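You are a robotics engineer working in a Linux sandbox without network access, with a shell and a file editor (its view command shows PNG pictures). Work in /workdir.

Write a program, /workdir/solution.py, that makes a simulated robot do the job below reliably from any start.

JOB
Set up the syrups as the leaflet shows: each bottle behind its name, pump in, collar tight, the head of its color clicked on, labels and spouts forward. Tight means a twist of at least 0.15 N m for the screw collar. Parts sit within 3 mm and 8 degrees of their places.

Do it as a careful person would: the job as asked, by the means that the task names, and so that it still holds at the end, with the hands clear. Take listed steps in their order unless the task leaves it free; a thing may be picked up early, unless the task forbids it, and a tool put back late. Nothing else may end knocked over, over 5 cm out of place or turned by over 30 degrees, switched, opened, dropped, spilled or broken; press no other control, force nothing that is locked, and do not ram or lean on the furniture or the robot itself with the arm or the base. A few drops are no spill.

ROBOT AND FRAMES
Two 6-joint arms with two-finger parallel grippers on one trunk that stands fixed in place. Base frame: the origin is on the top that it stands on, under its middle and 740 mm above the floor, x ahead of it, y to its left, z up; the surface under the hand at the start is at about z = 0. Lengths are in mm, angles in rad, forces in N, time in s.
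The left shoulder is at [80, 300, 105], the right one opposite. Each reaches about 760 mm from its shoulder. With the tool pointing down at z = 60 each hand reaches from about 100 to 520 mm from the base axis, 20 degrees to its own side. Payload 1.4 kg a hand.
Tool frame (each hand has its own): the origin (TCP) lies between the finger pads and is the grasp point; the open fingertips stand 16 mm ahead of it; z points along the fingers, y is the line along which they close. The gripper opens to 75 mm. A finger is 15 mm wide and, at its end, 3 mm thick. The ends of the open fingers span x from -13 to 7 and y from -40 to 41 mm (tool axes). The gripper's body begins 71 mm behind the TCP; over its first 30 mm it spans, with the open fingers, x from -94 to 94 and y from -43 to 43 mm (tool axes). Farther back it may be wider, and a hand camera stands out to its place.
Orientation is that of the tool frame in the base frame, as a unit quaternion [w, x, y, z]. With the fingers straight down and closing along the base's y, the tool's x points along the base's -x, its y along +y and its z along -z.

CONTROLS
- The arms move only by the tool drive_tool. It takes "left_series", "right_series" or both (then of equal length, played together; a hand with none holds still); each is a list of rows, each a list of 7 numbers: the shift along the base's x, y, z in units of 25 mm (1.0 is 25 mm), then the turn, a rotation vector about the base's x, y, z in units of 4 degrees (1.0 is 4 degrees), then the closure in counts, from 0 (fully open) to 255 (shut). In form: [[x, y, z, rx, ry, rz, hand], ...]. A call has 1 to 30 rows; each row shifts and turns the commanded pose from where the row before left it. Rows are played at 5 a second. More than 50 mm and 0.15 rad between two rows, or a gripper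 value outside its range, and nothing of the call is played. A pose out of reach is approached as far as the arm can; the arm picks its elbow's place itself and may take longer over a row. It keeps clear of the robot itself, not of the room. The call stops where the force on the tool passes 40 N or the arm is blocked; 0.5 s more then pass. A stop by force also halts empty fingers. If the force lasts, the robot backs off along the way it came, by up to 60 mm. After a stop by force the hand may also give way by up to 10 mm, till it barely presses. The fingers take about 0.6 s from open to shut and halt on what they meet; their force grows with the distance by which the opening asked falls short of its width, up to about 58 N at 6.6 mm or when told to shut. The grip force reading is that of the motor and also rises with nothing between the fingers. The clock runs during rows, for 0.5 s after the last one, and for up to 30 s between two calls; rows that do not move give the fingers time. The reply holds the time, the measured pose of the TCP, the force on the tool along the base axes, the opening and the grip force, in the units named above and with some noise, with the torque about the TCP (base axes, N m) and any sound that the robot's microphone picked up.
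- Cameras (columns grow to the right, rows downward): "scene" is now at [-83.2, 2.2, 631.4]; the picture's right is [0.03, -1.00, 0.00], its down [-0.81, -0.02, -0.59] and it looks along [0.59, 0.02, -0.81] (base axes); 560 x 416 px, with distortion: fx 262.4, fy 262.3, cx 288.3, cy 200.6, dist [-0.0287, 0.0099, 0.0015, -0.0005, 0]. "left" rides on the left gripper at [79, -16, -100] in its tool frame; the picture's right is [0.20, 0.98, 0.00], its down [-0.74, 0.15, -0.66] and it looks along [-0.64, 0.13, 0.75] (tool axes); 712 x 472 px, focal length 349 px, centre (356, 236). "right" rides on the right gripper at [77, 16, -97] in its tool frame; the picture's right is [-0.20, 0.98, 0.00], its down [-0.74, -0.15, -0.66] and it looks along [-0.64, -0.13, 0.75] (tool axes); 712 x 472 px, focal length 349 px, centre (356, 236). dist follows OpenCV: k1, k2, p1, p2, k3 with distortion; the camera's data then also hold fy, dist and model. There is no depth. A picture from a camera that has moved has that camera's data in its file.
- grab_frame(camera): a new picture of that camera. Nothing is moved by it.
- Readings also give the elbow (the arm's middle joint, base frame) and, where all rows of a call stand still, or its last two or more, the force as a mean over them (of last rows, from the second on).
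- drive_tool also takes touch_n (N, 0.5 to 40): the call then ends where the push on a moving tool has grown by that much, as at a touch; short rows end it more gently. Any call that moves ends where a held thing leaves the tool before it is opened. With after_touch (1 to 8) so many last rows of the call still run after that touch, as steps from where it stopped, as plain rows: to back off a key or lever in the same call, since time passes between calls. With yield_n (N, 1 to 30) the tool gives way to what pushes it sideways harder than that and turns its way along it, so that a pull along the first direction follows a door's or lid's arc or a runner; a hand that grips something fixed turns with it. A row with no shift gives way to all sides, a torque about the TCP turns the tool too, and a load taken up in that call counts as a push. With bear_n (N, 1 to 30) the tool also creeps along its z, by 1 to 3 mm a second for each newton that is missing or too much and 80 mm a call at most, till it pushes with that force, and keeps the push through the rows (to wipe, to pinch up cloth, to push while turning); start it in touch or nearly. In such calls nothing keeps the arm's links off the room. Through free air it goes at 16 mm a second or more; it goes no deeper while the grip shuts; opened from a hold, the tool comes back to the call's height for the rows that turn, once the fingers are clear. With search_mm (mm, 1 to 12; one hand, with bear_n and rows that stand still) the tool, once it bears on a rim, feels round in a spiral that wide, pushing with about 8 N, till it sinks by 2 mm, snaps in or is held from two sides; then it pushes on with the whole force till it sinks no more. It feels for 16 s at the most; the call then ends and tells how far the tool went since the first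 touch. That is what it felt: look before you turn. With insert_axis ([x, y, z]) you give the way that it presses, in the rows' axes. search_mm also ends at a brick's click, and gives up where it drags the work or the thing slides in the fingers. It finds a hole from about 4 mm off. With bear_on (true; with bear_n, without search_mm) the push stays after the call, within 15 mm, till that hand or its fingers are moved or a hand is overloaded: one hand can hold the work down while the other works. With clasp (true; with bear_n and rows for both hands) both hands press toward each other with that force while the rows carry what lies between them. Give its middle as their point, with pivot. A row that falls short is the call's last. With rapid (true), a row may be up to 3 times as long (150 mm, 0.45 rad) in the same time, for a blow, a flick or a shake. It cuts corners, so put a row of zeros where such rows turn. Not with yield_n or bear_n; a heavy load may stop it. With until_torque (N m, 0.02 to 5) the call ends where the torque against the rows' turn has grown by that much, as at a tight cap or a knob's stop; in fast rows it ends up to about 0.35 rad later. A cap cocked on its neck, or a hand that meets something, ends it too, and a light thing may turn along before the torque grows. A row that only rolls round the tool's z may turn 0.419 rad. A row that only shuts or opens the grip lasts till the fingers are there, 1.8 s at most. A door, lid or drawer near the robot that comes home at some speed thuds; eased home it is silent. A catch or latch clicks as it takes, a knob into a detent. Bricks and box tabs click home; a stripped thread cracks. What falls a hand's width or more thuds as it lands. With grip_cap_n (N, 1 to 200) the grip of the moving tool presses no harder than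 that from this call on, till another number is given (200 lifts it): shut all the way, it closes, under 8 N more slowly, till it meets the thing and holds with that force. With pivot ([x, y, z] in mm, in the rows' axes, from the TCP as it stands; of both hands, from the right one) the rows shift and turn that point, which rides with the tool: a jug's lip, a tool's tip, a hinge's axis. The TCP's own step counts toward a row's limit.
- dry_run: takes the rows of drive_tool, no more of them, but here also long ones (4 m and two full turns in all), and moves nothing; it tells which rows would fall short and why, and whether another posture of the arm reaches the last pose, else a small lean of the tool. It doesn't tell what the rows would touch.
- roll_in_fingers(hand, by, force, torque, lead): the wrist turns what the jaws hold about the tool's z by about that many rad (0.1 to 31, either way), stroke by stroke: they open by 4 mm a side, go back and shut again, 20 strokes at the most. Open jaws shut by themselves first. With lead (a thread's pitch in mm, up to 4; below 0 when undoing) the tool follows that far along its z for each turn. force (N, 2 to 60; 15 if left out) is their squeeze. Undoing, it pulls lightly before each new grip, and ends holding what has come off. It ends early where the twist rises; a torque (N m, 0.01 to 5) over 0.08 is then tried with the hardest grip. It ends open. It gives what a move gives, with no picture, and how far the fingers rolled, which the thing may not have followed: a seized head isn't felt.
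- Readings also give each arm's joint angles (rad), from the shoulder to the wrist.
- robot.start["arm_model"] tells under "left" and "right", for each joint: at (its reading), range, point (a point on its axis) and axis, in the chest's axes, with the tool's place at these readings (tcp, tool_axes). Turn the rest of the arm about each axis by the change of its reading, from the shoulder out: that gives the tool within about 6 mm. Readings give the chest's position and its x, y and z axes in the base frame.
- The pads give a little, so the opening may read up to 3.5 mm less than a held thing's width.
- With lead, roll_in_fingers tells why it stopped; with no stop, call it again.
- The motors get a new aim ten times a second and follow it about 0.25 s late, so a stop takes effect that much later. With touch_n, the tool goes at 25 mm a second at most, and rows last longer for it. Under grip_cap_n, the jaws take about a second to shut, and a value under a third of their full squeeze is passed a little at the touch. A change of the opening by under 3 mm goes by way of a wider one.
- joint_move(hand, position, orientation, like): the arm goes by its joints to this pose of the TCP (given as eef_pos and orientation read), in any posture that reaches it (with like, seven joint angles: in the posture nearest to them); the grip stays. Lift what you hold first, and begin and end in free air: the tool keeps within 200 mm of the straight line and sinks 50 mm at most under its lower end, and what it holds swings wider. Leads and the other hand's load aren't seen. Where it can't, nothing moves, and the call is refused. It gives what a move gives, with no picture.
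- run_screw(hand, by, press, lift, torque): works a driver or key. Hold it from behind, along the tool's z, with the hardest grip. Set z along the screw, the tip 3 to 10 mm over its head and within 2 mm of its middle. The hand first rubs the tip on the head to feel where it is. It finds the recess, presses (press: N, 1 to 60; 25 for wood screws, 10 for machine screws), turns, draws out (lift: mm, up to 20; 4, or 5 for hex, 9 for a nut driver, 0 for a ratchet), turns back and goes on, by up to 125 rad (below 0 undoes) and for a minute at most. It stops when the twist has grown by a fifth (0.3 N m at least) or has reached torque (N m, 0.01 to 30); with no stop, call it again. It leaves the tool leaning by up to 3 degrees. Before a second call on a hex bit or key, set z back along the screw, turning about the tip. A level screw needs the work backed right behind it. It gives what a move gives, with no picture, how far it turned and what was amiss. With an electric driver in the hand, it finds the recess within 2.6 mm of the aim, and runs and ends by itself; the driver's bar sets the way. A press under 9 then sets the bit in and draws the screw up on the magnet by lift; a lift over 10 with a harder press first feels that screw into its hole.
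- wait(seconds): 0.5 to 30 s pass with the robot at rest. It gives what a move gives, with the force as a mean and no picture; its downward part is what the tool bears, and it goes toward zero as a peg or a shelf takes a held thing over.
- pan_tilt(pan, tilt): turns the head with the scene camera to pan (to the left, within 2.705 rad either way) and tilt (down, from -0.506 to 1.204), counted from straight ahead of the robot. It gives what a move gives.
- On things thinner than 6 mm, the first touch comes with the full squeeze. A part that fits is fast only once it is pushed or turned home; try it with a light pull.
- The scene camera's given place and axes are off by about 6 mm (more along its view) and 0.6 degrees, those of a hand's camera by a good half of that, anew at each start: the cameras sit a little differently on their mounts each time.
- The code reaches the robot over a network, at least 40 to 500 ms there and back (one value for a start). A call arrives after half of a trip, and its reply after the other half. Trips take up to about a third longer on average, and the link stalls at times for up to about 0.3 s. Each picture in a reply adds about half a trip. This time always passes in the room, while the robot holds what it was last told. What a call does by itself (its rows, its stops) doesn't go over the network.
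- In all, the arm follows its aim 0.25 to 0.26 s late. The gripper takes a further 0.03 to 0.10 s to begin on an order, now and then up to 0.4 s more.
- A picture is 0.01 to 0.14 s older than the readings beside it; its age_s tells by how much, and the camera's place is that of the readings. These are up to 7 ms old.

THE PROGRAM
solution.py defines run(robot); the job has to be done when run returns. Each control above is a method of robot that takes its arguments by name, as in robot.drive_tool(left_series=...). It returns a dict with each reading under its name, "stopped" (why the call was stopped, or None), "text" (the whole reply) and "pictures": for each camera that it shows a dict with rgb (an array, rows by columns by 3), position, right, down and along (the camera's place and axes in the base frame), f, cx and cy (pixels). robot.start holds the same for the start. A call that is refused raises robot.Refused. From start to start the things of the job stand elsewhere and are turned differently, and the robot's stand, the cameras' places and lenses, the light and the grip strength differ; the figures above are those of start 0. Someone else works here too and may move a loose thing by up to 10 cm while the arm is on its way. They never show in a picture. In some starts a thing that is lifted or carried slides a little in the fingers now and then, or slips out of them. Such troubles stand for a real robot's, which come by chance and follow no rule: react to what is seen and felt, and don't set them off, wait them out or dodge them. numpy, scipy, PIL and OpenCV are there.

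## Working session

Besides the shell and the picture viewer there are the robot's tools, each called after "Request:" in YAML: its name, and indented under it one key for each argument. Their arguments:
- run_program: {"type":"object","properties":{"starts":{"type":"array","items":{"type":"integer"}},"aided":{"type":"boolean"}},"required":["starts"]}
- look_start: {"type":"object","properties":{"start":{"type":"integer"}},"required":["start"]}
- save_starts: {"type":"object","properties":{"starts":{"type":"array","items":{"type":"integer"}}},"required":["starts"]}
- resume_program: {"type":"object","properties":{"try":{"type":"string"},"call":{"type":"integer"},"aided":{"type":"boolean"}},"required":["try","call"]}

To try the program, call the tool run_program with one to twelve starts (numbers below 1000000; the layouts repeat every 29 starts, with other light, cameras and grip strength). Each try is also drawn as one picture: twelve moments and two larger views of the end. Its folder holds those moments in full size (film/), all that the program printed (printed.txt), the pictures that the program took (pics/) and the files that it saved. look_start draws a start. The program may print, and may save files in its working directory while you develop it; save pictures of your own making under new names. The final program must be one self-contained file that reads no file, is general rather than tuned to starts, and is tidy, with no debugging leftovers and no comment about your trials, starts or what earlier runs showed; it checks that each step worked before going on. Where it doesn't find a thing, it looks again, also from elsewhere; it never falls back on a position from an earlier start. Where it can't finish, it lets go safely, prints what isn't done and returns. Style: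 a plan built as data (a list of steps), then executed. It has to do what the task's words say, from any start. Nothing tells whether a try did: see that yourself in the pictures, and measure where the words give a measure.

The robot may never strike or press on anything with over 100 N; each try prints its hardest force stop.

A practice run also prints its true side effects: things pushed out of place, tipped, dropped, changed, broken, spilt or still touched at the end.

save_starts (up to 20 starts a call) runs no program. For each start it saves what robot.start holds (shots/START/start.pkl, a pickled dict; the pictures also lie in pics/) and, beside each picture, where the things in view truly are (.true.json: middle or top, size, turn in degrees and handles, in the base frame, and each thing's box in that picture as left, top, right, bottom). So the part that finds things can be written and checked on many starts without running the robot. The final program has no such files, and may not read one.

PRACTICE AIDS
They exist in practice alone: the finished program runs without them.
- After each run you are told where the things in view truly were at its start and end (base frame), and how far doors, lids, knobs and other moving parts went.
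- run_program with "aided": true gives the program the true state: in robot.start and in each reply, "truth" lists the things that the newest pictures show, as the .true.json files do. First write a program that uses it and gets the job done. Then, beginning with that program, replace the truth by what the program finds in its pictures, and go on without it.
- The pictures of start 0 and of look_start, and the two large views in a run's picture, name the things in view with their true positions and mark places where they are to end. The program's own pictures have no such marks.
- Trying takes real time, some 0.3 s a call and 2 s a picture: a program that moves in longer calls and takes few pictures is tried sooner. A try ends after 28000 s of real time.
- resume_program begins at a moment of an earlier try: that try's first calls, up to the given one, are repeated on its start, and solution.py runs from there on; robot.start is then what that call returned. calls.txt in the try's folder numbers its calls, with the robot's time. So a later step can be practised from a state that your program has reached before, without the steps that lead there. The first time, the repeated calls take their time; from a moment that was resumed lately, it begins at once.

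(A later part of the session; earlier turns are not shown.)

```bash
cd /workdir; cat src/60_world.py | head -400
```

```text
# ------------------------------------------------------------------- world

SAFE_HEIGHT = 235.0
UNSEEN = [box((100, 900), (-900, 900), (0, 180)), box((480, 900), (-900, 900), (0, 280))]
THINGS_IN_ALL = 19
CROSSING = 40.0     # how far a hand may pass the other one toward that one's side
# Poses of the left hand above everything, mirrored for the right one:
# bearing and distance from the arm's base, tilt, and heading counted from that bearing.
REST = (65, 270, 0, 0)
SURVEY = ((40, 390, 0, -85), (55, 220, 0, -105), (30, 170, 0, 0), (5, 200, 0, 80), (-50, 230, 0, 105),
          (-52, 400, 0, 75), (-48, 400, 28, 30), (-40, 420, 58, 10), (-62, 380, 0, -75),
          (-15, 340, 0, -90), (0, 340, 48, -20), (-60, 330, 62, 45), (-50, 150, 0, -10), (-10, 160, 0, -10))
# For the search: the grid's step, and the yaws to try in degrees.
SEARCHES = {"bottle": (7, [0]), "collar": (6, [0]), "head": (6, [0]), "rack": (10, range(-24, 25, 4)),
            "stand": (10, range(-50, 51, 5)), "leaflet": (12, range(-18, 19, 3))}


class World:
    """The arms and what is known of the things round them."""

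    def __init__(self, robot):
        self.link = Link(robot)
        self.arms = [Arm(self.link, hand) for hand in ("left", "right")]
        self.things = []
        self.fixed = [drum(50, 0, 80), drum(35, 80, 300, -30), box((-400, -35), (-90, 90), (0, 700))]
        for arm in self.arms:
            x, y, _ = arm.model.base
            self.fixed += [box((x - 40, x + 40), (y - 103, y + 103), (0, 62)), drum(55, 0, 130, x, y),
                           box((-900, 900), sorted((700 * arm.side, 900 * arm.side)), (0, 900))]
        self.unseen = UNSEEN
        self.head_camera_error = Pose(np.zeros(3))
        self.open_views = {}

    def other(self, arm):
        return self.arms[arm is self.arms[0]]

    def every(self, kind):
        return [thing for thing in self.things if thing.kind == kind]

    def the(self, kind, flavour=""):
        for thing in self.every(kind):
            if thing.flavour == flavour:
                return thing
        raise Failure(f"the {flavour} {kind} was not found".replace("  ", " "))

    def part_of(self, host, kind=None):
        return next((t for t in self.things if t.host is host and kind in (None, t.kind)), None)

    def with_riders(self, thing):
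        return [thing] + [t for t in self.things if t.rides_on(thing)]

    def solids(self, without=(), more=()):
        blocks = [block for thing in self.things if thing not in without for block in thing.blocks()]
        return Solids(self.fixed + self.unseen + blocks + list(more))

    def space(self, arm):
        """The room for an arm as it is now, with what it holds."""
        held = self.part_of(arm)
        space = partial(Space, arm.model, self.solids([held]), self.other(arm).spheres(), arm.opening)
        if held is None:
            return space()
        return space(held.blocks(held.local), held.pose.lean + 8 * DEG if held.kind == "bottle" else np.pi)

    def workspace(self, arm, solids, opening, load=()):
        """The room for a hand among solids once the other one is at rest."""
        other = self.other(arm)
        return Space(arm.model, solids, other.spheres(self.high_pose(other, *REST)), opening, load)

    # ---- moving about

    def fly(self, arm, pose, effort=2500):
        """Take a hand to a pose, the slower the closer it passes things. Gives whether there was a way."""
        space, goal = self.space(arm), arm.model.motors_for(pose)
        if joint_room(goal) < 0:
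            return False
        if joint_distance(goal, arm.aimed) < 1:
            return True
        route = space.route(arm.aimed, goal, effort)
        if route is None:
            return False
        steps = np.clip([8 + 0.7 * space.gaps(q).min() for q in route], 8, 26 if self.part_of(arm) else 38)
        arm.follow([arm.model.tool(q) for q in route], steps, 2)
        if not arm.model.load:
            arm.trim_order()
        return True

    def travel(self, arm, pose, may_send_away=True):
        """Take a hand to a pose, sending the other one off if need be."""
        if may_send_away:
            self.make_room(arm, [pose], 8)
            if self.fly(arm, pose):
                return
            self.park(self.other(arm), False)
        if not self.fly(arm, pose):
            raise Failure(f"the {arm.hand} arm has no free way")

    def make_room(self, arm, poses, margin=20):
        """Send the other arm to rest if it is too near some poses, or if the two would cross."""
        other = self.other(arm)
        crossed = arm.side * (other.pose.p - poses[0].p)[1] > CROSSING
        if crossed or arm_gaps(np.vstack([arm.spheres(pose) for pose in poses]), other.spheres()).min() < margin:
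            self.park(other, False)

    def park(self, arm, may_send_away=True):
        self.travel(arm, self.high_pose(arm, *REST), may_send_away)

    @staticmethod
    def high_pose(arm, angle, distance, tilt, heading):
        point = arm.model.base * (1, 1, 0) + distance * toward(arm.side * angle * DEG) + SAFE_HEIGHT * UP
        return leaned_to_reach(arm.model, tool_pose(point, arm.side * (angle + heading) * DEG, tilt * DEG))

    # ---- looking

    def look(self, arm):
        view = arm.look()
        view.arms = np.vstack([self.other(arm).spheres(), arm.spheres()[-UPPER_ARM_SPHERES:]])
        return view

    def overview(self):
        picture = self.link.call("grab_frame", camera="scene")["pictures"]["scene"]
        view = View(picture, self.head_camera_error @ read_camera(picture))
        view.arms = np.vstack([arm.spheres() for arm in self.arms])
        return view

    def aim_camera(self, arm, marks, subjects, liked, keep_off=()):
        """Take a hand to where its camera has some marks in plain sight.

        liked: the headings to look along; keep_off: spheres where the other arm will be."""
        if self.part_of(arm):
            return False
        template, mount, other_hand = self.open_views[arm], arm.model.mount(), self.other(arm).pose.p
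        keep_off = np.vstack([np.reshape(keep_off, (-1, 4)), self.other(arm).spheres()])
        space = Space(arm.model, self.solids(), keep_off, FULL_OPENING)
        screens, middle = self.solids(subjects), marks.mean(0)
        poses = [arm.aim]
        for heading, tilt, distance, drop in itertools.product(
                range(-130, 131, 13), range(5, 96, 15), (190, 240, 310), (0, 30)):
            tool = tool_pose(middle, heading * DEG, tilt * DEG)
            poses.append(tool.shifted(-tool.R @ (mount.p + distance * unit(vec(drop - 10, 0, 0) - mount.p))))
        options = []
        for pose in poses:
            q, camera = arm.model.motors_for(pose), pose @ mount
            if joint_room(q) > 3 * DEG:
                framed = template.shows(template.project(marks, camera))
                off = abs(wrap(bearing(middle - camera.p) - np.array(liked))).min()
                way = joint_distance(q, arm.aimed)
                cost = 1.5 * off ** 2 + norm(middle - camera.p) / 250 + way / 3000 + 0.1 * (way > 1)
                crossed = arm.side * (other_hand - pose.p)[1] > CROSSING
                options.append((cost + 4 * (1 - framed.mean()) + 2 * crossed, framed, pose))
        best = []
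        for cost, framed, pose in sorted(options, key=lambda option: option[0]):
            if len(best) == 6 and cost >= best[-1][0]:
                break
            hidden = screens.hide(SimpleNamespace(camera=pose @ mount, arms=keep_off), marks)
            cost += 4 * (framed & hidden).mean() + 2 * space.strain([pose], 10)
            if cost < np.inf and (framed & ~hidden).mean() > 0.3:
                best = sorted(best + [(cost, pose)], key=lambda option: option[0])[:6]
        arm.open()
        return any(self.fly(arm, pose, 200) for _, pose in best[:1] + best[2::3])

    # ---- knowing where things are

    def survey(self):
        """Look at the whole table with both hands, calibrate them, and find everything."""
        for arm in self.arms:
            pose = arm.pose
            arm.follow([leaned_to_reach(arm.model, pose.shifted(z * UP))
                        for z in np.linspace(0, SAFE_HEIGHT - pose.p[2], 5)[1:]], 25)
        self.link.call("pan_tilt", pan=0.0, tilt=0.95)
        views = self.tour()
        if attempt(self.find_all, views) or len(self.things) < THINGS_IN_ALL:
            self.things, self.unseen = [], UNSEEN
            self.find_all(views + self.tour(aside=11))
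        back = max(thing.pose.p[0] + (200 if thing.kind == "leaflet" else 60) for thing in self.things)
        self.unseen = [box((back, 1200), (-900, 900), (0, 900))]
        if not self.every("leaflet"):
            self.unseen.append(box((110, 600), (-300, 300), (0, 280)).placed(self.the("rack").pose))
        view, origin = self.overview(), Pose(np.zeros(3))
        fit = fit_shape(joined_shape(self.things, origin), origin, (12, 12, 12, 1, 1, 1), [view],
                        (14, 12, 9, 6, 4, 3, 2), Solids(self.fixed).hide, Pose(view.camera.p))
        self.head_camera_error = fit.pose.inverse()

    def tour(self, aside=0):
        """Views from all round, taken by the empty hands so many degrees aside from the usual stops."""
        views, arms = [], [arm for arm in self.arms if not self.part_of(arm)]
        for arm in arms[1:]:
            self.park(arm)
        for arm in arms:
            for angle, *stop in SURVEY:
                pose = self.high_pose(arm, angle + aside, *stop)
                if pose and self.fly(arm, pose, 600):
                    arm.open()
                    views.append(self.look(arm))
                    self.open_views[arm] = views[-1]
            self.park(arm, False)
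        return views

    def find_all(self, views):
        def add(kind, shape, flavour="", count=1, rise=0.0):
            for pose in self.places_of(Thing(kind, shape, flavour), views, rise=rise)[:count]:
                self.things.append(Thing(kind, shape, flavour))
                self.things[-1].pose = pose

        calibration, self.unseen = Calibration([arm.model for arm in self.arms], views), []
        for name in FLAVOURS:
            add("bottle", bottle_shape(name), name, rise=10)
        add("rack", rack_shape(["colour"] * 4), rise=10)
        if not self.every("rack"):
            self.unseen = UNSEEN
        rack = self.the("rack")
        rack.pose = whole_rack(rack.pose, views, self.solids([rack]))
        rack.names = tag_names(rack.pose, views)
        rack.shape = rack_shape(rack.names)
        calibration.anchor(self.things)
        add("leaflet", leaflet_shape)
        add("stand", stand_shape)
        add("collar", collar_shape, count=4)
        for name in FLAVOURS:
            add("head", head_shape(name), name)
        for thing in self.things:
            self.find_front(thing, views)
        calibration.anchor(self.things)
        for stand, hole in itertools.product(self.every("stand"), range(4)):
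            self.things.append(Thing("pump", pump_shape))
            self.things[-1].site = hole_site(stand, hole)

    def places_of(self, thing, views, within=None, rise=0.0, least=SURE):
        """Where a thing may stand, the likeliest place first; within so many mm of where it was."""
        step, yaws = SEARCHES[thing.kind]
        found = search(outline_of(thing), views, self.solids(self.with_riders(thing)),
                       thing.pose.yaw + np.array(yaws) * DEG, step, *region_round(thing, within), rise)
        return [pose for score, pose in found if score > least]

    def lying_places(self, thing, rests, views, within):
        """Where a thing may lie on the table in any of some ways: (presence, pose) of each likely place."""
        long, solids = thing.kind == "pump", self.solids([thing])
        for rest in rests:
            part = SimpleNamespace(shape=partial(pump_shape, look="pale") if long else thing.shape, pose=rest)
            for score, pose in search(joined_shape([part], standing(0, 0)), views, solids,
                                      np.arange(0, 360, 4 if long else 12) * DEG, 5, *region_round(thing, within), 1):
                if solids.distance(outline_spheres(thing.blocks(pose @ rest))[:, :3]).min() > -7:
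                    yield score, pose @ rest

    def find_front(self, thing, views):
        """Find which way a head's spout or a bottle's label points. Gives the doubt left."""
        reader, solids = {"head": spout_yaw, "bottle": label_yaw}.get(thing.kind), self.solids([thing])
        views = centred_views(thing, views, solids) if reader and not thing.toppled else []
        if not views:
            return np.pi
        yaw, doubt = reader(thing, views, solids)
        thing.pose, thing.moved = thing.pose.swung(yaw - thing.pose.yaw, thing.pose.p), False
        return doubt

    def sighted(self, things, views, spread=(3, 3, 1, 0, 0, 2), reaches=(9, 6, 4, 3, 2)):
        """The pose of the first of some things that sit together, as far as views show it; None if they are gone."""
        first, solids = things[0], self.solids(things)
        shape = joined_shape(things, first.pose)
        spread = (*spread[:5], spread[5] * (first.has_corners or first.toppled))
        if presence(shape, first.pose, views, solids)[1] < 0.12:
            return first.pose
        fit = fit_shape(shape, first.pose, spread, views, reaches, solids.hide)
        plain = presence(shape, fit.pose, views, solids)[0] > 0.25
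        return fit.pose if plain or fit.support > 0.38 and likeness(shape, fit.pose, views, solids) > 0.55 else None

    def take_stock(self, view):
        """Look for whatever is no longer where it should show in a view. Gives what has moved."""
        moved = []
        for thing in [t for t in self.things if t.host is None and t.kind in SEARCHES and not t.toppled]:
            solids = self.solids([thing])
            score, seen = presence(thing.shape, thing.pose, [view], solids)
            if seen < 0.4 or score > 0.45 or view.tool and norm(thing.pose.p - view.camera.p) > 450:
                continue
            nearby = fit_shape(thing.shape, thing.pose, (3, 3, 2, 0, 0, 0), [view], (5, 3, 2), solids.hide).pose
            if norm(nearby.p - thing.pose.p) < 7:
                score = max(score, presence(thing.shape, nearby, [view], solids)[0])
            places = self.places_of(thing, [view], 125, least=max(0.42, score + 0.2)) if score < 0.4 else []
            shift = places[0].p - thing.pose.p if places else np.zeros(3)
            if norm(shift) > 12 and norm(np.cross(shift, unit(thing.pose.p - view.camera.p))) > 9:
                print(f"The {thing} has been moved.")
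                thing.pose, thing.moved = places[0], True
                moved.append(thing)
        return moved

    def follow_nudges(self, views):
        """Notice if the rack or the stand has been shifted a little, with all that is in it."""
        for base in self.every("rack") + self.every("stand"):
            group = self.with_riders(base)
            shape, solids = joined_shape(group, base.pose), self.solids(group)
            near = nearest_views(views, shape, base.pose, 4)
            score, seen = presence(shape, base.pose, near, solids)
            if seen > 0.45:
                pose = fit_shape(shape, base.pose, (8, 8, 0, 0, 0, 2), near, (9, 7, 5, 4, 3, 2), solids.hide).pose
                shift = norm(pose.p - base.pose.p) + 80 * abs(wrap(pose.yaw - base.pose.yaw))
                if shift > 4.5 and presence(shape, pose, near, solids)[0] > max(0.28, score + 0.03):
                    print(f"The {base} has shifted.")
                    base.pose = pose

    def review(self):
        view = self.overview()
        moved = self.take_stock(view)
        self.follow_nudges([view])
        return moved

    def seats_for(self, thing):
        """The free sites in other things that can take a thing."""
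        racked = [bottle for bottle in self.every("bottle") if bottle.host in self.every("rack")]
        sites = []
        if thing.kind == "bottle":
            sites = [cup_site(rack, slot) for rack in self.every("rack") for slot in range(4)]
        elif thing.kind == "pump":
            sites = [hole_site(stand, hole) for stand in self.every("stand") for hole in range(4)]
            sites += [seat_site(bottle, "pump") for bottle in racked]
        elif thing.kind in ("collar", "head"):
            sites = [seat_site(bottle, thing.kind) for bottle in racked if self.part_of(bottle, "pump")]
        others = [other.pose.p for other in self.every(thing.kind) if other is not thing]
        return [site for site in sites if all(norm(site.pose.p - other) > 20 for other in others)]

    def likeliest_site(self, thing, views, within):
        """Where a thing shows best, on the table or in another thing; or None."""
        solids, options = self.solids(self.with_riders(thing)), []
        if thing.host and thing.kind != "pump" and self.sighted([thing], views):
            options.append((0.5, thing.site))
        for pose in self.places_of(thing, views, within) if thing.kind in SEARCHES else ():
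            options.append((presence(outline_of(thing), pose, views, solids)[0], Site(None, pose)))
        for score, pose in self.lying_places(thing, TOPPLED.get(thing.kind, ()), views, within):
            options.append((score - 0.06, Site(None, pose)))
        for site in self.seats_for(thing):
            screens = self.solids(self.with_riders(site.host) + [thing])
            near = nearest_views(views, thing.shape, site.pose, 4)
            if near and norm((site.pose.p - thing.pose.p)[:2]) < 60:
                pose = fit_shape(outline_of(thing), site.pose, (2, 2, 3, 0, 0, 0), near, (7, 5, 3, 2), screens.hide).pose
                score = presence(outline_of(thing), pose, near, screens)[0] + 0.08
                options.append((score, thing.site if norm(site.pose.p - thing.pose.p) < 8 and thing.host else site))
        score, site = max(options, key=lambda option: option[0], default=(0, None))
        return site if score > SURE else None

    def look_round(self, thing):
        """Views of where a thing was and of the table round it."""
        foot = thing.pose.p * (1, 1, 0)
        marks = foot + np.array([80 * toward(a) + 20 * UP for a in range(6)] + [(0, 0, z) for z in (20, 100, 180)])
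        views = [self.overview()]
        for arm in self.arms:
            self.aim_camera(arm, marks, [thing], [bearing(foot - arm.model.base)])
        return views + [self.look(arm) for arm in self.arms] + [self.overview()]

    def see_how_it_lies(self, thing, expected):
        """Look at a part on the table from three sides, as it may have toppled. Gives whether it is there."""
        marks = outline_spheres(thing.blocks())[:, :3]
        arm = min(self.arms, key=lambda arm: (bool(self.part_of(arm)), norm(marks.mean(0) - arm.model.base)))
        self.park(self.other(arm))
        views = [self.look(arm) for angle in (-55 * DEG, 0, 55 * DEG)
                 if self.aim_camera(arm, marks, [thing], [bearing(marks.mean(0) - arm.model.base) + angle])]
        rests, within = TOPPLED[thing.kind], 130
        if thing.kind != "pump":
            rests, within = rests + [standing(0, 0)], 45
        score, pose = max(self.lying_places(thing, rests, views, within),
                          key=lambda place: place[0] + 0.04 * (place[1].lean < DEG), default=(0, None))
        if score > SURE:
            thing.pose = right_way_round(pose, expected, views) if thing.kind == "collar" else pose
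            self.find_front(thing, views)
        return score > SURE or not views

    def hunt(self, thing):
        """Find a thing again that is not where it was, looking from ever more places."""
        views, expected = [], thing.pose
        for look, within in ((partial(self.look_round, thing), 160), (self.tour, None)):
            views += look()
            self.follow_nudges(views)
            site = self.likeliest_site(thing, views, within)
            if site:
                thing.site = site
                self.find_front(thing, views)
                if thing.host or thing.kind not in TOPPLED or self.see_how_it_lies(thing, expected):
                    return
        self.things = [t for t in self.things if t not in self.with_riders(thing)]
        raise Failure(f"the {thing} is nowhere to be seen")
```

```bash
cd /workdir; cat src/45_space.py | head -240; cat dev/extra2.py | head -100; cat dev/mock2.py | head -100
```

```text
# ------------------------------------------------------------------ solids

@dataclass(frozen=True)
class Block:
    """A prism about its middle: half its sizes, and the radius of its upright edges."""
    pose: Pose
    half: np.ndarray
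    rounding: float = 0.0

    def placed(self, pose):
        return Block(pose @ self.pose, self.half, self.rounding)


def box(x, y, z):
    low, high = np.array([x, y, z], float).T
    return Block(Pose((low + high) / 2), (high - low) / 2)


def drum(radius, low, high, x=0.0, y=0.0):
    return Block(Pose(vec(x, y, (low + high) / 2)), vec(radius, radius, (high - low) / 2), radius)


def outline_spheres(blocks):
    """Small spheres (x, y, z, radius) spread over the blocks' sides."""
    ring = np.array([toward(a) for a in np.arange(6) * np.pi / 3])
    points = np.vstack([block.pose(ring * block.half + z * UP) for block in blocks
                        for z in np.linspace(-1, 1, int(block.half[2] / 11) + 2) * block.half[2]])
    return np.column_stack([points, np.full(len(points), 2.0)])


class Solids:
    """Blocks, packed for many questions at once."""

    def __init__(self, blocks):
        self.middles = np.array([b.pose.p for b in blocks], np.float32)
        self.axes = np.array([b.pose.R.T for b in blocks], np.float32)
        self.halves = np.array([b.half for b in blocks], np.float32).T[..., None]
        self.roundings = np.array([b.rounding for b in blocks], np.float32)[:, None]

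    def _local(self, points):
        """The points in each block's frame, by axis, block and point."""
        return np.moveaxis(self.axes @ (np.asarray(points, np.float32).T - self.middles[..., None]), 1, 0)

    def distance(self, points):
        """From each point to the nearest solid; below zero inside."""
        x, y, z = abs(self._local(points)) - self.halves

        def outside(a, b):
            return np.sqrt(np.maximum(a, 0) ** 2 + np.maximum(b, 0) ** 2) + np.minimum(np.maximum(a, b), 0)

        return outside(outside(x + self.roundings, y + self.roundings) - self.roundings, z).min(0)

    def hide(self, view, points):
        """Which points lie in a block or behind a block or an arm, as a view shows them."""
        eye = view.camera.p
        start = self._local(eye[None])
        ray = self._local(points) - start
        ray[abs(ray) < 1e-4] = 1e-4
        middle, half = -start / ray, self.halves / abs(ray)
        enter, leave = np.maximum((middle - half).max(0), 0), np.minimum((middle + half).min(0), 1)
        closest = np.clip(-(start[:2] * ray[:2]).sum(0) / (ray[:2] ** 2).sum(0), enter, leave)
        in_drum = ((start[:2] + closest * ray[:2]) ** 2).sum(0) < self.roundings ** 2
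        hidden = ((enter < leave) & (in_drum | (self.roundings == 0))).any(0)
        ray, centres = points - eye, view.arms[:, :3] - eye
        along, lengths = centres @ ray.T, norm(ray) ** 2
        closest = np.clip(along / lengths, 0, 1)
        apart = norm(centres)[:, None] ** 2 - 2 * closest * along + closest ** 2 * lengths
        return hidden | (apart < (view.arms[:, 3:] + 2) ** 2).any(0)


def sphere_distance(points, spheres):
    return (cdist(points, spheres[:, :3]) - spheres[:, 3]).min(1)


# Spheres (x, y, z, radius) in the tool frame; a finger's y counts from its inner face.
FINGER_SPHERES = np.array([
    (3, 1.5, 13, 3), (-4, 1.5, 13, 3), (2, 2, 4, 4), (-9, 2, 4, 4),
    (1, 3, -6, 5), (-9, 3, -6, 5), (-19, 2, -6, 5), (-1, 5, -18, 7), (-14, 4, -18, 7), (-28, 3, -18, 7),
    (-3, 9, -33, 10), (-20, 7, -33, 10), (-38, 5, -33, 10),
    (-6, 13, -52, 14), (-30, 12, -52, 14), (-55, 10, -52, 14), (-74, 10, -63, 13)])
PALM_SPHERES = np.array([(x, y, -74, 16) for x in (-7, -31, -55, -79) for y in (-35, -12, 12, 35)]
                        + [(-44, 0, z, 35) for z in (-105, -135, -170)]
                        + [(0, 0, -122, 15), (28, 0, -119, 15), (56, 0, -114, 19)], float)
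FINGERTIPS = 8          # the first spheres of a body, which may come close to the table
UPPER_ARM_SPHERES = 5   # its last ones


def body_spheres(model, q, opening):
    """The true pose of the tool, and spheres that hold the whole arm."""
    tool, (_, shoulder, elbow, wrist, hand, _), axes = chain(np.zeros(3), q + model.errors[:6])
    finger = FINGER_SPHERES + (0, opening / 2, 0, 0)
    on_tool = np.vstack([np.stack([finger, finger * (1, -1, 1, 1)], 1).reshape(-1, 4), PALM_SPHERES,
                         np.r_[model.mount()((0, 0, -12)), 22]])
    rise = elbow + FOREARM_RISE * unit(np.cross(wrist - elbow, axes[2]))
    links = ([(hand - 52 * axes[4], 40), (wrist, 46), ((wrist + hand) / 2 - 38 * axes[4], 42)]
             + [(wrist + t * (rise - wrist), 38 + 8 * t) for t in (0.2, 0.4, 0.6, 0.8, 0.95)] + [(elbow, 62)]
             + [(shoulder + t * (elbow - shoulder), 42) for t in (0, 0.2, 0.4, 0.6, 0.8)])
    foot = model.foot()
    centres = foot(np.vstack([tool(on_tool[:, :3]), [centre for centre, _ in links]]))
    return foot @ tool, np.column_stack([centres, np.r_[on_tool[:, 3], [r for _, r in links]]])


HAND_SPHERES = 2 * len(FINGER_SPHERES) + len(PALM_SPHERES) + 1
JOINT_TRAVEL = vec(420, 420, 380, 240, 190, 110)    # about how far a joint moves the hand, mm a radian
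FLIGHT_MARGIN = 20.0
# How far the robot's own control keeps the other arm from each sphere of a body.
# Anything may come close to the camera and the upper arm.
ARM_BERTHS = np.r_[np.zeros(HAND_SPHERES - 7), 10, 20, 25, [np.nan] * 4, [25] * 3, [33] * 5, 40, [np.nan] * 5]


def arm_gaps(body, others):
    """The clearance of each sphere of an arm from the other one; either may be given in several postures."""
    berths = np.nan_to_num(np.maximum(np.resize(ARM_BERTHS, (len(body), 1)), np.resize(ARM_BERTHS, len(others))))
    return (cdist(body[:, :3], others[:, :3]) - others[:, 3] - berths).min(1) - body[:, 3]


def joint_distance(q, other):
    return norm((q - other) * JOINT_TRAVEL)


def leaned_to_reach(model, pose, room=4 * DEG):
    """The pose with its fingers leaned away from the shoulder just enough to be in reach."""
    axis = unit(np.cross(pose.p - model.base, UP))
    for lean in np.arange(0, 75, 4) * DEG:
        leaned = pose.nudged(np.r_[0, 0, 0, lean * axis])
        if joint_room(model.motors_for(leaned)) > room:
            return leaned
    return None


class Space:
    """The room that an arm has among solids and the other arm's spheres.

    load: the blocks that it holds, in its tool frame."""

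    def __init__(self, model, solids, others, opening, load=(), most_lean=np.pi):
        self.model, self.solids, self.others, self.opening = model, solids, others, opening
        self.load = outline_spheres(load) if load else np.zeros((0, 4))
        self.load_up = load[0].pose.R[:, 2] if load else UP
        self.most_lean = most_lean
        # The farther a part lies from the fingers, the less well its place is known.
        self.berths = np.repeat([0, 3, 8, 6, 0], [2 * len(FINGER_SPHERES), len(PALM_SPHERES), 1, 11, len(self.load)])

    def gaps(self, q):
        """The clearance of each sphere of the arm and its load, and then from each snag."""
        tool, body = body_spheres(self.model, q, self.opening)
        load, upper_arm = np.c_[tool(self.load[:, :3]), self.load[:, 3]], body[-UPPER_ARM_SPHERES:]
        moving = np.r_[:len(body) - UPPER_ARM_SPHERES, -2, -1]
        spheres, carried = np.vstack([body[moving], load]), np.r_[-len(load):HAND_SPHERES]
        gaps = self.solids.distance(spheres[:, :3]) - self.berths
        gaps[FINGERTIPS:] = np.minimum(gaps, spheres[:, 2])[FINGERTIPS:]
        gaps[carried] = np.minimum(gaps[carried], sphere_distance(spheres[carried, :3], upper_arm))
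        apart = np.r_[arm_gaps(body, self.others)[moving], sphere_distance(load[:, :3], self.others)]
        upset = (tool.R @ self.load_up)[2] < np.cos(self.most_lean) - 1e-6
        return np.r_[np.minimum(gaps - spheres[:, 3], apart), joint_distance(q, self.model.snags) / 5] - 1e3 * upset

    def strain(self, poses, least_gap=0.0, least_room=3.5 * DEG):
        """A cost that grows as poses near a solid, a joint's end or a snag; infinite where they meet one."""
        room, gaps, snags = np.pi, 1e3, 1e3
        for pose in poses:
            q = self.model.motors_for(pose)
            room = min(room, joint_room(q))
            if room < least_room:
                return np.inf
            gaps, snags = np.minimum(gaps, self.gaps(q)), np.minimum(snags, joint_distance(q, self.model.snags))
            if gaps.min() < least_gap:
                return np.inf
        return np.sqrt(np.exp(-gaps / 4).sum()) + 2 * np.exp(-room / (5 * DEG)) + 4 * np.exp(-snags / 90).sum()

    def _waypoint(self, start, goal, near, random):
        """A posture to try for a route: round a given one, or above and behind the straight way."""
        size, local = random.choice([0.3, 0.6, 1.2]), random.random() < 0.5
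        if local and self.most_lean == np.pi:
            q = near + size * random.normal(0, 110, 6) / JOINT_TRAVEL
            return q if joint_room(q) > 3 * DEG else None
        share = np.clip(random.uniform(-0.3, 1.3), 0, 1)
        pose = self.model.tool(near if local else start + share * (goal - start))
        back = unit((self.model.base - pose.p) * (1, 1, 0)) * random.uniform(-20, 150)
        shift = back + np.r_[random.normal(0, 45, 2), random.uniform(-30, 190)]
        pose = leaned_to_reach(self.model, pose.nudged(size * np.r_[shift, 0, 0, random.normal(0, 0.4)]), 3 * DEG)
        return None if pose is None else self.model.motors_for(pose)

    def route(self, start, goal, effort):
        """Closely spaced joint angles from start to goal that keep clear of everything; or None.

        A tree of free paths grows from each end until the two meet, effort times at the most."""
        ends = [(q, self.gaps(q) - 1.5) for q in (start, goal)]

        def advance(a, b):
            """The points of a straight way up to the first hindrance, and whether there was none."""
            points, done, slack, length = [], 0.0, 0.0, joint_distance(a, b)
            while done < length:
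                done = min(done + 14 + 0.6 * slack, length)
                q = a + (b - a) * done / length
                needed = np.min([gaps + 0.006 * margin * joint_distance(q, end) for end, gaps in ends], 0)
                slack = (self.gaps(q) - np.minimum(needed, margin)).min()
                if slack < 0:
                    return points, False
                points.append(q)
            return points, True

        def grow(tree, target):
            path = tree[joint_distance(np.array([path[-1] for path in tree]), target).argmin()]
            points, arrived = advance(path[-1], target)
            tree += [path + points[:count] for count in range(len(points), 0, -2)]
            return path + points, arrived

        random, trees = np.random.default_rng(0), ([[start]], [[goal]])
        for count in range(effort):
            margin, side = np.interp(count, (150, 600), (FLIGHT_MARGIN, 9)), count % 2
            near = trees[side][random.integers(len(trees[side]))][-1]
            target = self._waypoint(start, goal, near, random) if count else start
            if target is not None:
                mine = grow(trees[side], target)[0]
                theirs, met = grow(trees[1 - side], mine[-1])
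                if met:
                    break
        else:
            return None
        path = (mine + theirs[::-1])[::1 - 2 * side]
        for _ in range(40 * bool(count)):
            first, last = np.sort(random.integers(len(path), size=2))
            points, arrived = advance(path[first], path[last])
            if arrived:
                path[first + 1:last + 1] = points
        return np.vstack([np.linspace(a, b, int(joint_distance(a, b) / 14) + 2)[1:] for a, b in zip(path, path[1:])])



plan0,run1=make_plan,run
def run(robot):
    global make_plan
    k=int(abs(robot.start['pictures']['scene']['position'][0])*100);rnd=np.random.default_rng(k);fl=FLAVOURS[k%4];D={}
    def drop(w,kind,i):
        t=D[kind,i]=w.every(kind)[i];s=grasp_strains(w,t,t.site);b=w.the('bottle',fl)
        far=Site(None,w.the('rack').pose@standing(-100,rnd.uniform(-120,120),150 if kind=='pump' else 190))
        c,a,h=best_transfer('collar' if kind=='head' else kind,s,grasp_strains(w,t,far,False));A=w.arms[a]
        take(w,A,t,h)
        for hd in rnd.permutation(HEADINGS):
            tool=tool_pose(far.pose.p+GRIPS[kind].height*UP,hd,tilt_against(h)+(0 if kind=='pump' else rnd.uniform(40,80)*DEG))
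            if w.space(A).strain([tool],10)<9: break
        w.travel(A,tool);A.open(GRIPS[kind].width+22);A.shut(45);raise Failure('dropped on purpose')
    def fix(w,kind,i):
        t=D[kind,i]
        if t not in w.things: return print('The thing is lost')
        if kind=='pump': bring(w,[t],seat_site(w.the('bottle',fl),'pump'))
        else:
            pick_up(w,t)
            if kind=='collar' and t.host is None:
                s=grasp_strains(w,t,t.site);c,a,h=best_transfer(kind,s,s);come_near(w,w.arms[a],t.pose@h,57);confirm(w,t,[w.look(w.arms[a])])
        print('RESULT',t,true_(t))
    def make_plan():
        P=[s for s in plan0() if fl in s.text][:1]
        for j,(kind,i) in enumerate([('pump',1),('collar',0),('head',1),('collar',2),('head',3)]):
            P+=[Step(20+2*j,'drop %s %d'%(kind,i),partial(drop,kind=kind,i=i),tries=TRIES-1,needed=False),Step(21+2*j,'fix %s %d'%(kind,i),partial(fix,kind=kind,i=i),tries=TRIES-3)]
        return P
    run1(robot)
src=open('/workdir/dev/mock.py').read().split("if __name__")[0].replace("t=time.time();run(fake)","return fake;run(fake)")
exec(src)
import io,contextlib
def settle(t):
    p=t.pose;c=p((100 if t.kind=='pump' else 11)*UP);b=bearing(p.R[:,2]);l=p.lean/DEG
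    lo,hi={'collar':(55,120),'head':(30,125),'pump':(-1,999)}[t.kind]
    if l<lo: t.pose=standing(*c[:2],0,p.yaw)
    elif l>hi: t.pose=standing(*c[:2],0,p.yaw+np.pi)@leaning(*(10,10) if t.kind=='collar' else (12,12),180)
    else: t.pose=max((standing(*c[:2],0,b)@r for r in TOPPLED[t.kind]),key=lambda q:np.trace(q.R.T@p.R))
    return l
def case(n,kind,k):
    rnd=np.random.default_rng(n*100+k);log=[];buf=io.StringIO();t0=time.time()
    with contextlib.redirect_stdout(buf):
        fake=mock(n);w=World(fake);w.survey();rack=w.the('rack')
        World.hunt=lambda w,t:log.append('lean%.0f'%settle(t))
        for i,b in enumerate(w.every('bottle')):
            b.site=cup_site(rack,FLAVOURS.index(b.flavour))
            for kk in ('pump','collar','head'):
                if kk==kind: break
                w.every(kk)[i].site=seat_site(b,kk)
        t=w.every(kind)[1];b=w.the('bottle',t.flavour or FLAVOURS[rnd.integers(4)])
        w.things=[x for x in w.things if x.kind!=kind or x is t or kind=='head']
        R=TOPPLED[kind]+[leaning(10,10,180)]*(kind=='collar');r=R[k%len(R)]
        while True:
            t.site=Site(None,standing(rnd.uniform(130,400),rnd.uniform(-300,250),0,rnd.uniform(-3.14,3.14))@r)
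            if w.solids([t]).distance(outline_spheres(t.blocks())[:,:3]).min()>0: break
        p0=t.pose;take1=take
        def tk(w,a,t,h): log.append('%s%.0f/%.0f'%(a.hand[0],tilt_against(h)/DEG,h.p[2]));take1(w,a,t,h)
        globals()['take']=tk
        tr=attempt(add_part,w,b,kind,t.flavour)
    print(n,kind,k,p0.p.round()[:2],'lean %.0f dir %.0f'%(p0.lean/DEG,bearing(p0.R[:,2])/DEG),'behind'*bool(rack.pose.inverse()(p0.p)[0]>0),*log,tr or 'OK','%.0fs'%(time.time()-t0),flush=True)
for n in map(int,sys.argv[1:]):
    for kind in ('pump','collar','head'):
        for k in range(3): case(n,kind,k)
```

```bash
cd /workdir; cat dev/rep.py | head -40; cat dev/mockall.sh; cat src/50_arm.py | head -180
```

```text
def rep(f,a,b):
    p=__import__('glob').glob('/workdir/src/%s*'%f)[0];s=open(p).read();assert s.count(a)==1,(f,a,s.count(a));open(p,'w').write(s.replace(a,b))
exec(open('/workdir/dev/ed.py').read())
#!/bin/bash
cd /workdir; printf '%s\n' "$@" | xargs -P2 -I{} sh -c 'OMP_NUM_THREADS=1 python -u dev/mock.py {} > tmp/mock/{}.txt 2>&1'
for n in "$@"; do grep -h -E "Could|ROUTE|Error" tmp/mock/$n.txt | head -4 | sed 's/  */ /g' | cut -c1-190; echo "$(grep -h START tmp/mock/$n.txt) takes $(grep -c ' take ' tmp/mock/$n.txt) noaim $(grep -c 'aim .* False' tmp/mock/$n.txt) strokes $(grep -o 'stroke -[0-9]*' tmp/mock/$n.txt | cut -d- -f2 | xargs)"; done
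# ------------------------------------------------------------------ motion

FULL_OPENING = 75.0
ROW_UNITS = vec(25, 25, 25, 4 * DEG, 4 * DEG, 4 * DEG)
ROW_TURN = 0.125
BLOCKED_LAG = 12.0
STICTION = vec(0.08, 0.05, 0.08, 0.4, 0.4, 0.4) * DEG   # how far a moving joint trails its order


def paced(path, step):
    """Rows along a path of close poses, at most step mm apart, that start and stop gently."""
    gaps = np.array([a.gap_to(b) for a, b in zip(path, path[1:])])
    turn = ROW_TURN * np.minimum(np.divide(step, 12), 1)
    marks = np.cumsum(np.r_[0, np.maximum(norm(gaps[:, :3]) / step, norm(gaps[:, 3:]) / turn) + 1e-6])
    count = int(np.ceil(marks[-1] + min(2.0, 2 * marks[-1])))
    speeds = np.minimum(np.minimum(np.arange(1, count + 1), np.arange(count, 0, -1)), 3)
    places = np.interp(np.cumsum(speeds) / speeds.sum() * marks[-1], marks, np.arange(len(path)))
    whole = np.minimum(places.astype(int), len(gaps) - 1)
    return [path[k].nudged(gaps[k] * (t - k)) for k, t in zip(whole, places)]


class Link:
    """The robot with its latest readings."""

    def __init__(self, robot):
        self.robot, self.reading = robot, robot.start
        self.snaps = 0

    def call(self, control, **arguments):
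        try:
            reply = getattr(self.robot, control)(**arguments)
        except self.robot.Refused as refusal:
            raise Failure(f"{control} was refused: {refusal}") from refusal
        if "clock" in reply:
            self.reading = reply
        self.snaps += bool(re.search(r"heard:.*(snap|click)", reply["text"]))
        return reply


class Arm:
    """Moves one hand by its true pose, as the arm's model gives it."""

    def __init__(self, link, hand):
        self.link, self.hand = link, hand
        self.side = 1 if hand == "left" else -1
        self.model = ArmModel(link.reading, hand)
        self.closure = 0
        self.take_reading_as_order()

    def take_reading_as_order(self):
        self.order, self.aimed, self.drag = read_pose(self.link.reading, self.hand), self.q, np.zeros(6)

    def trim_order(self):
        """The rows are relative, so their sum drifts; in free air the reading tells where it has got to."""
        gap = chain(self.model.base, self.aimed)[0].gap_to(read_pose(self.link.reading, self.hand))
        self.order = self.order.nudged(0.25 * gap)
        if norm(gap[:3]) > 8 or norm(gap[3:]) > 3 * DEG:
            self.take_reading_as_order()

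    def snagged(self, why):
        """Note the posture as one to keep away from. Gives the failure to raise."""
        self.model.snags = np.vstack([self.model.snags, self.q])
        return Failure(f"the {self.hand} arm was stopped: {why}")

    def read(self, name):
        return np.array(self.link.reading[f"{self.hand}_{name}"])

    @property
    def opening(self):
        return float(self.read("gripper_width"))

    @property
    def q(self):
        return solve_joints(self.model.base, read_pose(self.link.reading, self.hand))

    @property
    def pose(self):
        return self.model.tool(self.q)

    @property
    def aim(self):
        return self.model.tool(self.aimed)

    def spheres(self, pose=None, opening=None):
        q = self.q if pose is None else self.model.motors_for(pose)
        if q is None:
            raise Failure(f"a pose is out of the {self.hand} arm's reach")
        return body_spheres(self.model, q, opening or self.opening)[1]

    def give(self):
        """The shift and turn of the aim that make the blocked hand press down by one newton more."""
        tool, points, axes = chain(self.model.base, self.q)
        slopes = np.hstack([np.cross(axes, tool.p - points), axes])
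        return -(slopes[:, 2] / STIFFNESS) @ slopes

    def _rows(self, q):
        self.drag = np.clip(self.drag + (q - self.aimed) / (0.15 * DEG), -1, 1)
        before, self.aimed = self.order, q
        self.order = chain(self.model.base, q + self.drag * STICTION)[0]
        gap = before.gap_to(self.order)
        count = int(max(norm(gap[:3]) / 48, norm(gap[3:]) / 0.145)) + 1
        return [(gap / count / ROW_UNITS).tolist() + [self.closure]] * count

    def _send(self, angles, options):
        """Drive through joint angles. Gives those left over where a row fell short, which ends a call."""
        rows = [(k, row) for k, q in enumerate(angles) for row in self._rows(q)]
        for first in range(0, len(rows), 30):
            series = {self.hand + "_series": [row for _, row in rows[first:first + 30]]}
            reply = self.link.call("drive_tool", **series, **options)
            if reply["stopped"]:
                slipped = "left the tool" in reply["stopped"]
                raise Failure("the grip was lost") if slipped else self.snagged(reply["stopped"])
            short = re.search(r"out of reach\D*(\d+)", reply["text"])
            if short:
                return angles[rows[first + int(short[1]) - 1][0]:]
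        return []

    def play(self, poses, **options):
        """Send poses as rows, once more from one that falls short. A stop ends the motion."""
        angles = [self.model.motors_for(pose) for pose in poses]
        if min(map(joint_room, angles)) < min(0, joint_room(self.aimed) - 0.005):
            raise Failure(f"a pose is out of the {self.hand} arm's reach")
        for _ in range(2):
            try:
                angles = self._send(angles, options)
            finally:
                if angles:
                    self.take_reading_as_order()
        if angles:
            raise self.snagged("it cannot reach a pose")

    def follow(self, path, step=30, rest=1):
        rows = paced([self.aim] + path, step)
        self.play(rows + rows[-1:] * rest)

    def line(self, goal, step=15, rest=1):
        self.follow([goal], step, rest)

    def shift(self, by, step=15, rest=1):
        self.line(self.aim.shifted(by), step, rest)

    def settle(self, goal, tolerance=0.7, point=np.zeros(3), step=15, tries=7, height_tolerance=2.0):
        """Steer by the readings until a point of the tool frame is where the goal puts it."""
        for attempt in range(tries):
            gap = self.pose.gap_to(goal)
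            miss = goal(point) - self.pose(point)
            straight = norm(gap[3:]) < 1.2 * DEG
            if norm(miss[:2]) < tolerance and abs(miss[2]) < height_tolerance and straight:
                break
            if norm(self.aim.p - self.pose.p) > BLOCKED_LAG + 20 * self.model.load:
                raise self.snagged("something holds the hand back")
            if attempt and straight:
                gap = np.r_[miss * (1, 1, abs(miss[2]) > height_tolerance / 2), 0, 0, 0]
            self.line(self.aim.nudged(gap * (0.65 if norm(miss) < 4 else 1)), step)

    def set_opening(self, width):
        """Takes effect with the next rows. Gives whether that is a change."""
        before, self.closure = self.closure, int(np.clip(255 * (1 - width / FULL_OPENING), 0, 255))
        return self.closure != before

    def open(self, width=FULL_OPENING):
        if self.set_opening(width):
            self.play([self.aim] * 2)

    def shut(self, force):
        self.set_opening(0)
        self.play([self.aim] * 3, grip_cap_n=force)
        return self.opening

    def look(self):
        picture = self.link.call("grab_frame", camera=self.hand)["pictures"][self.hand]
        return self.model.view(picture, self.opening)
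```

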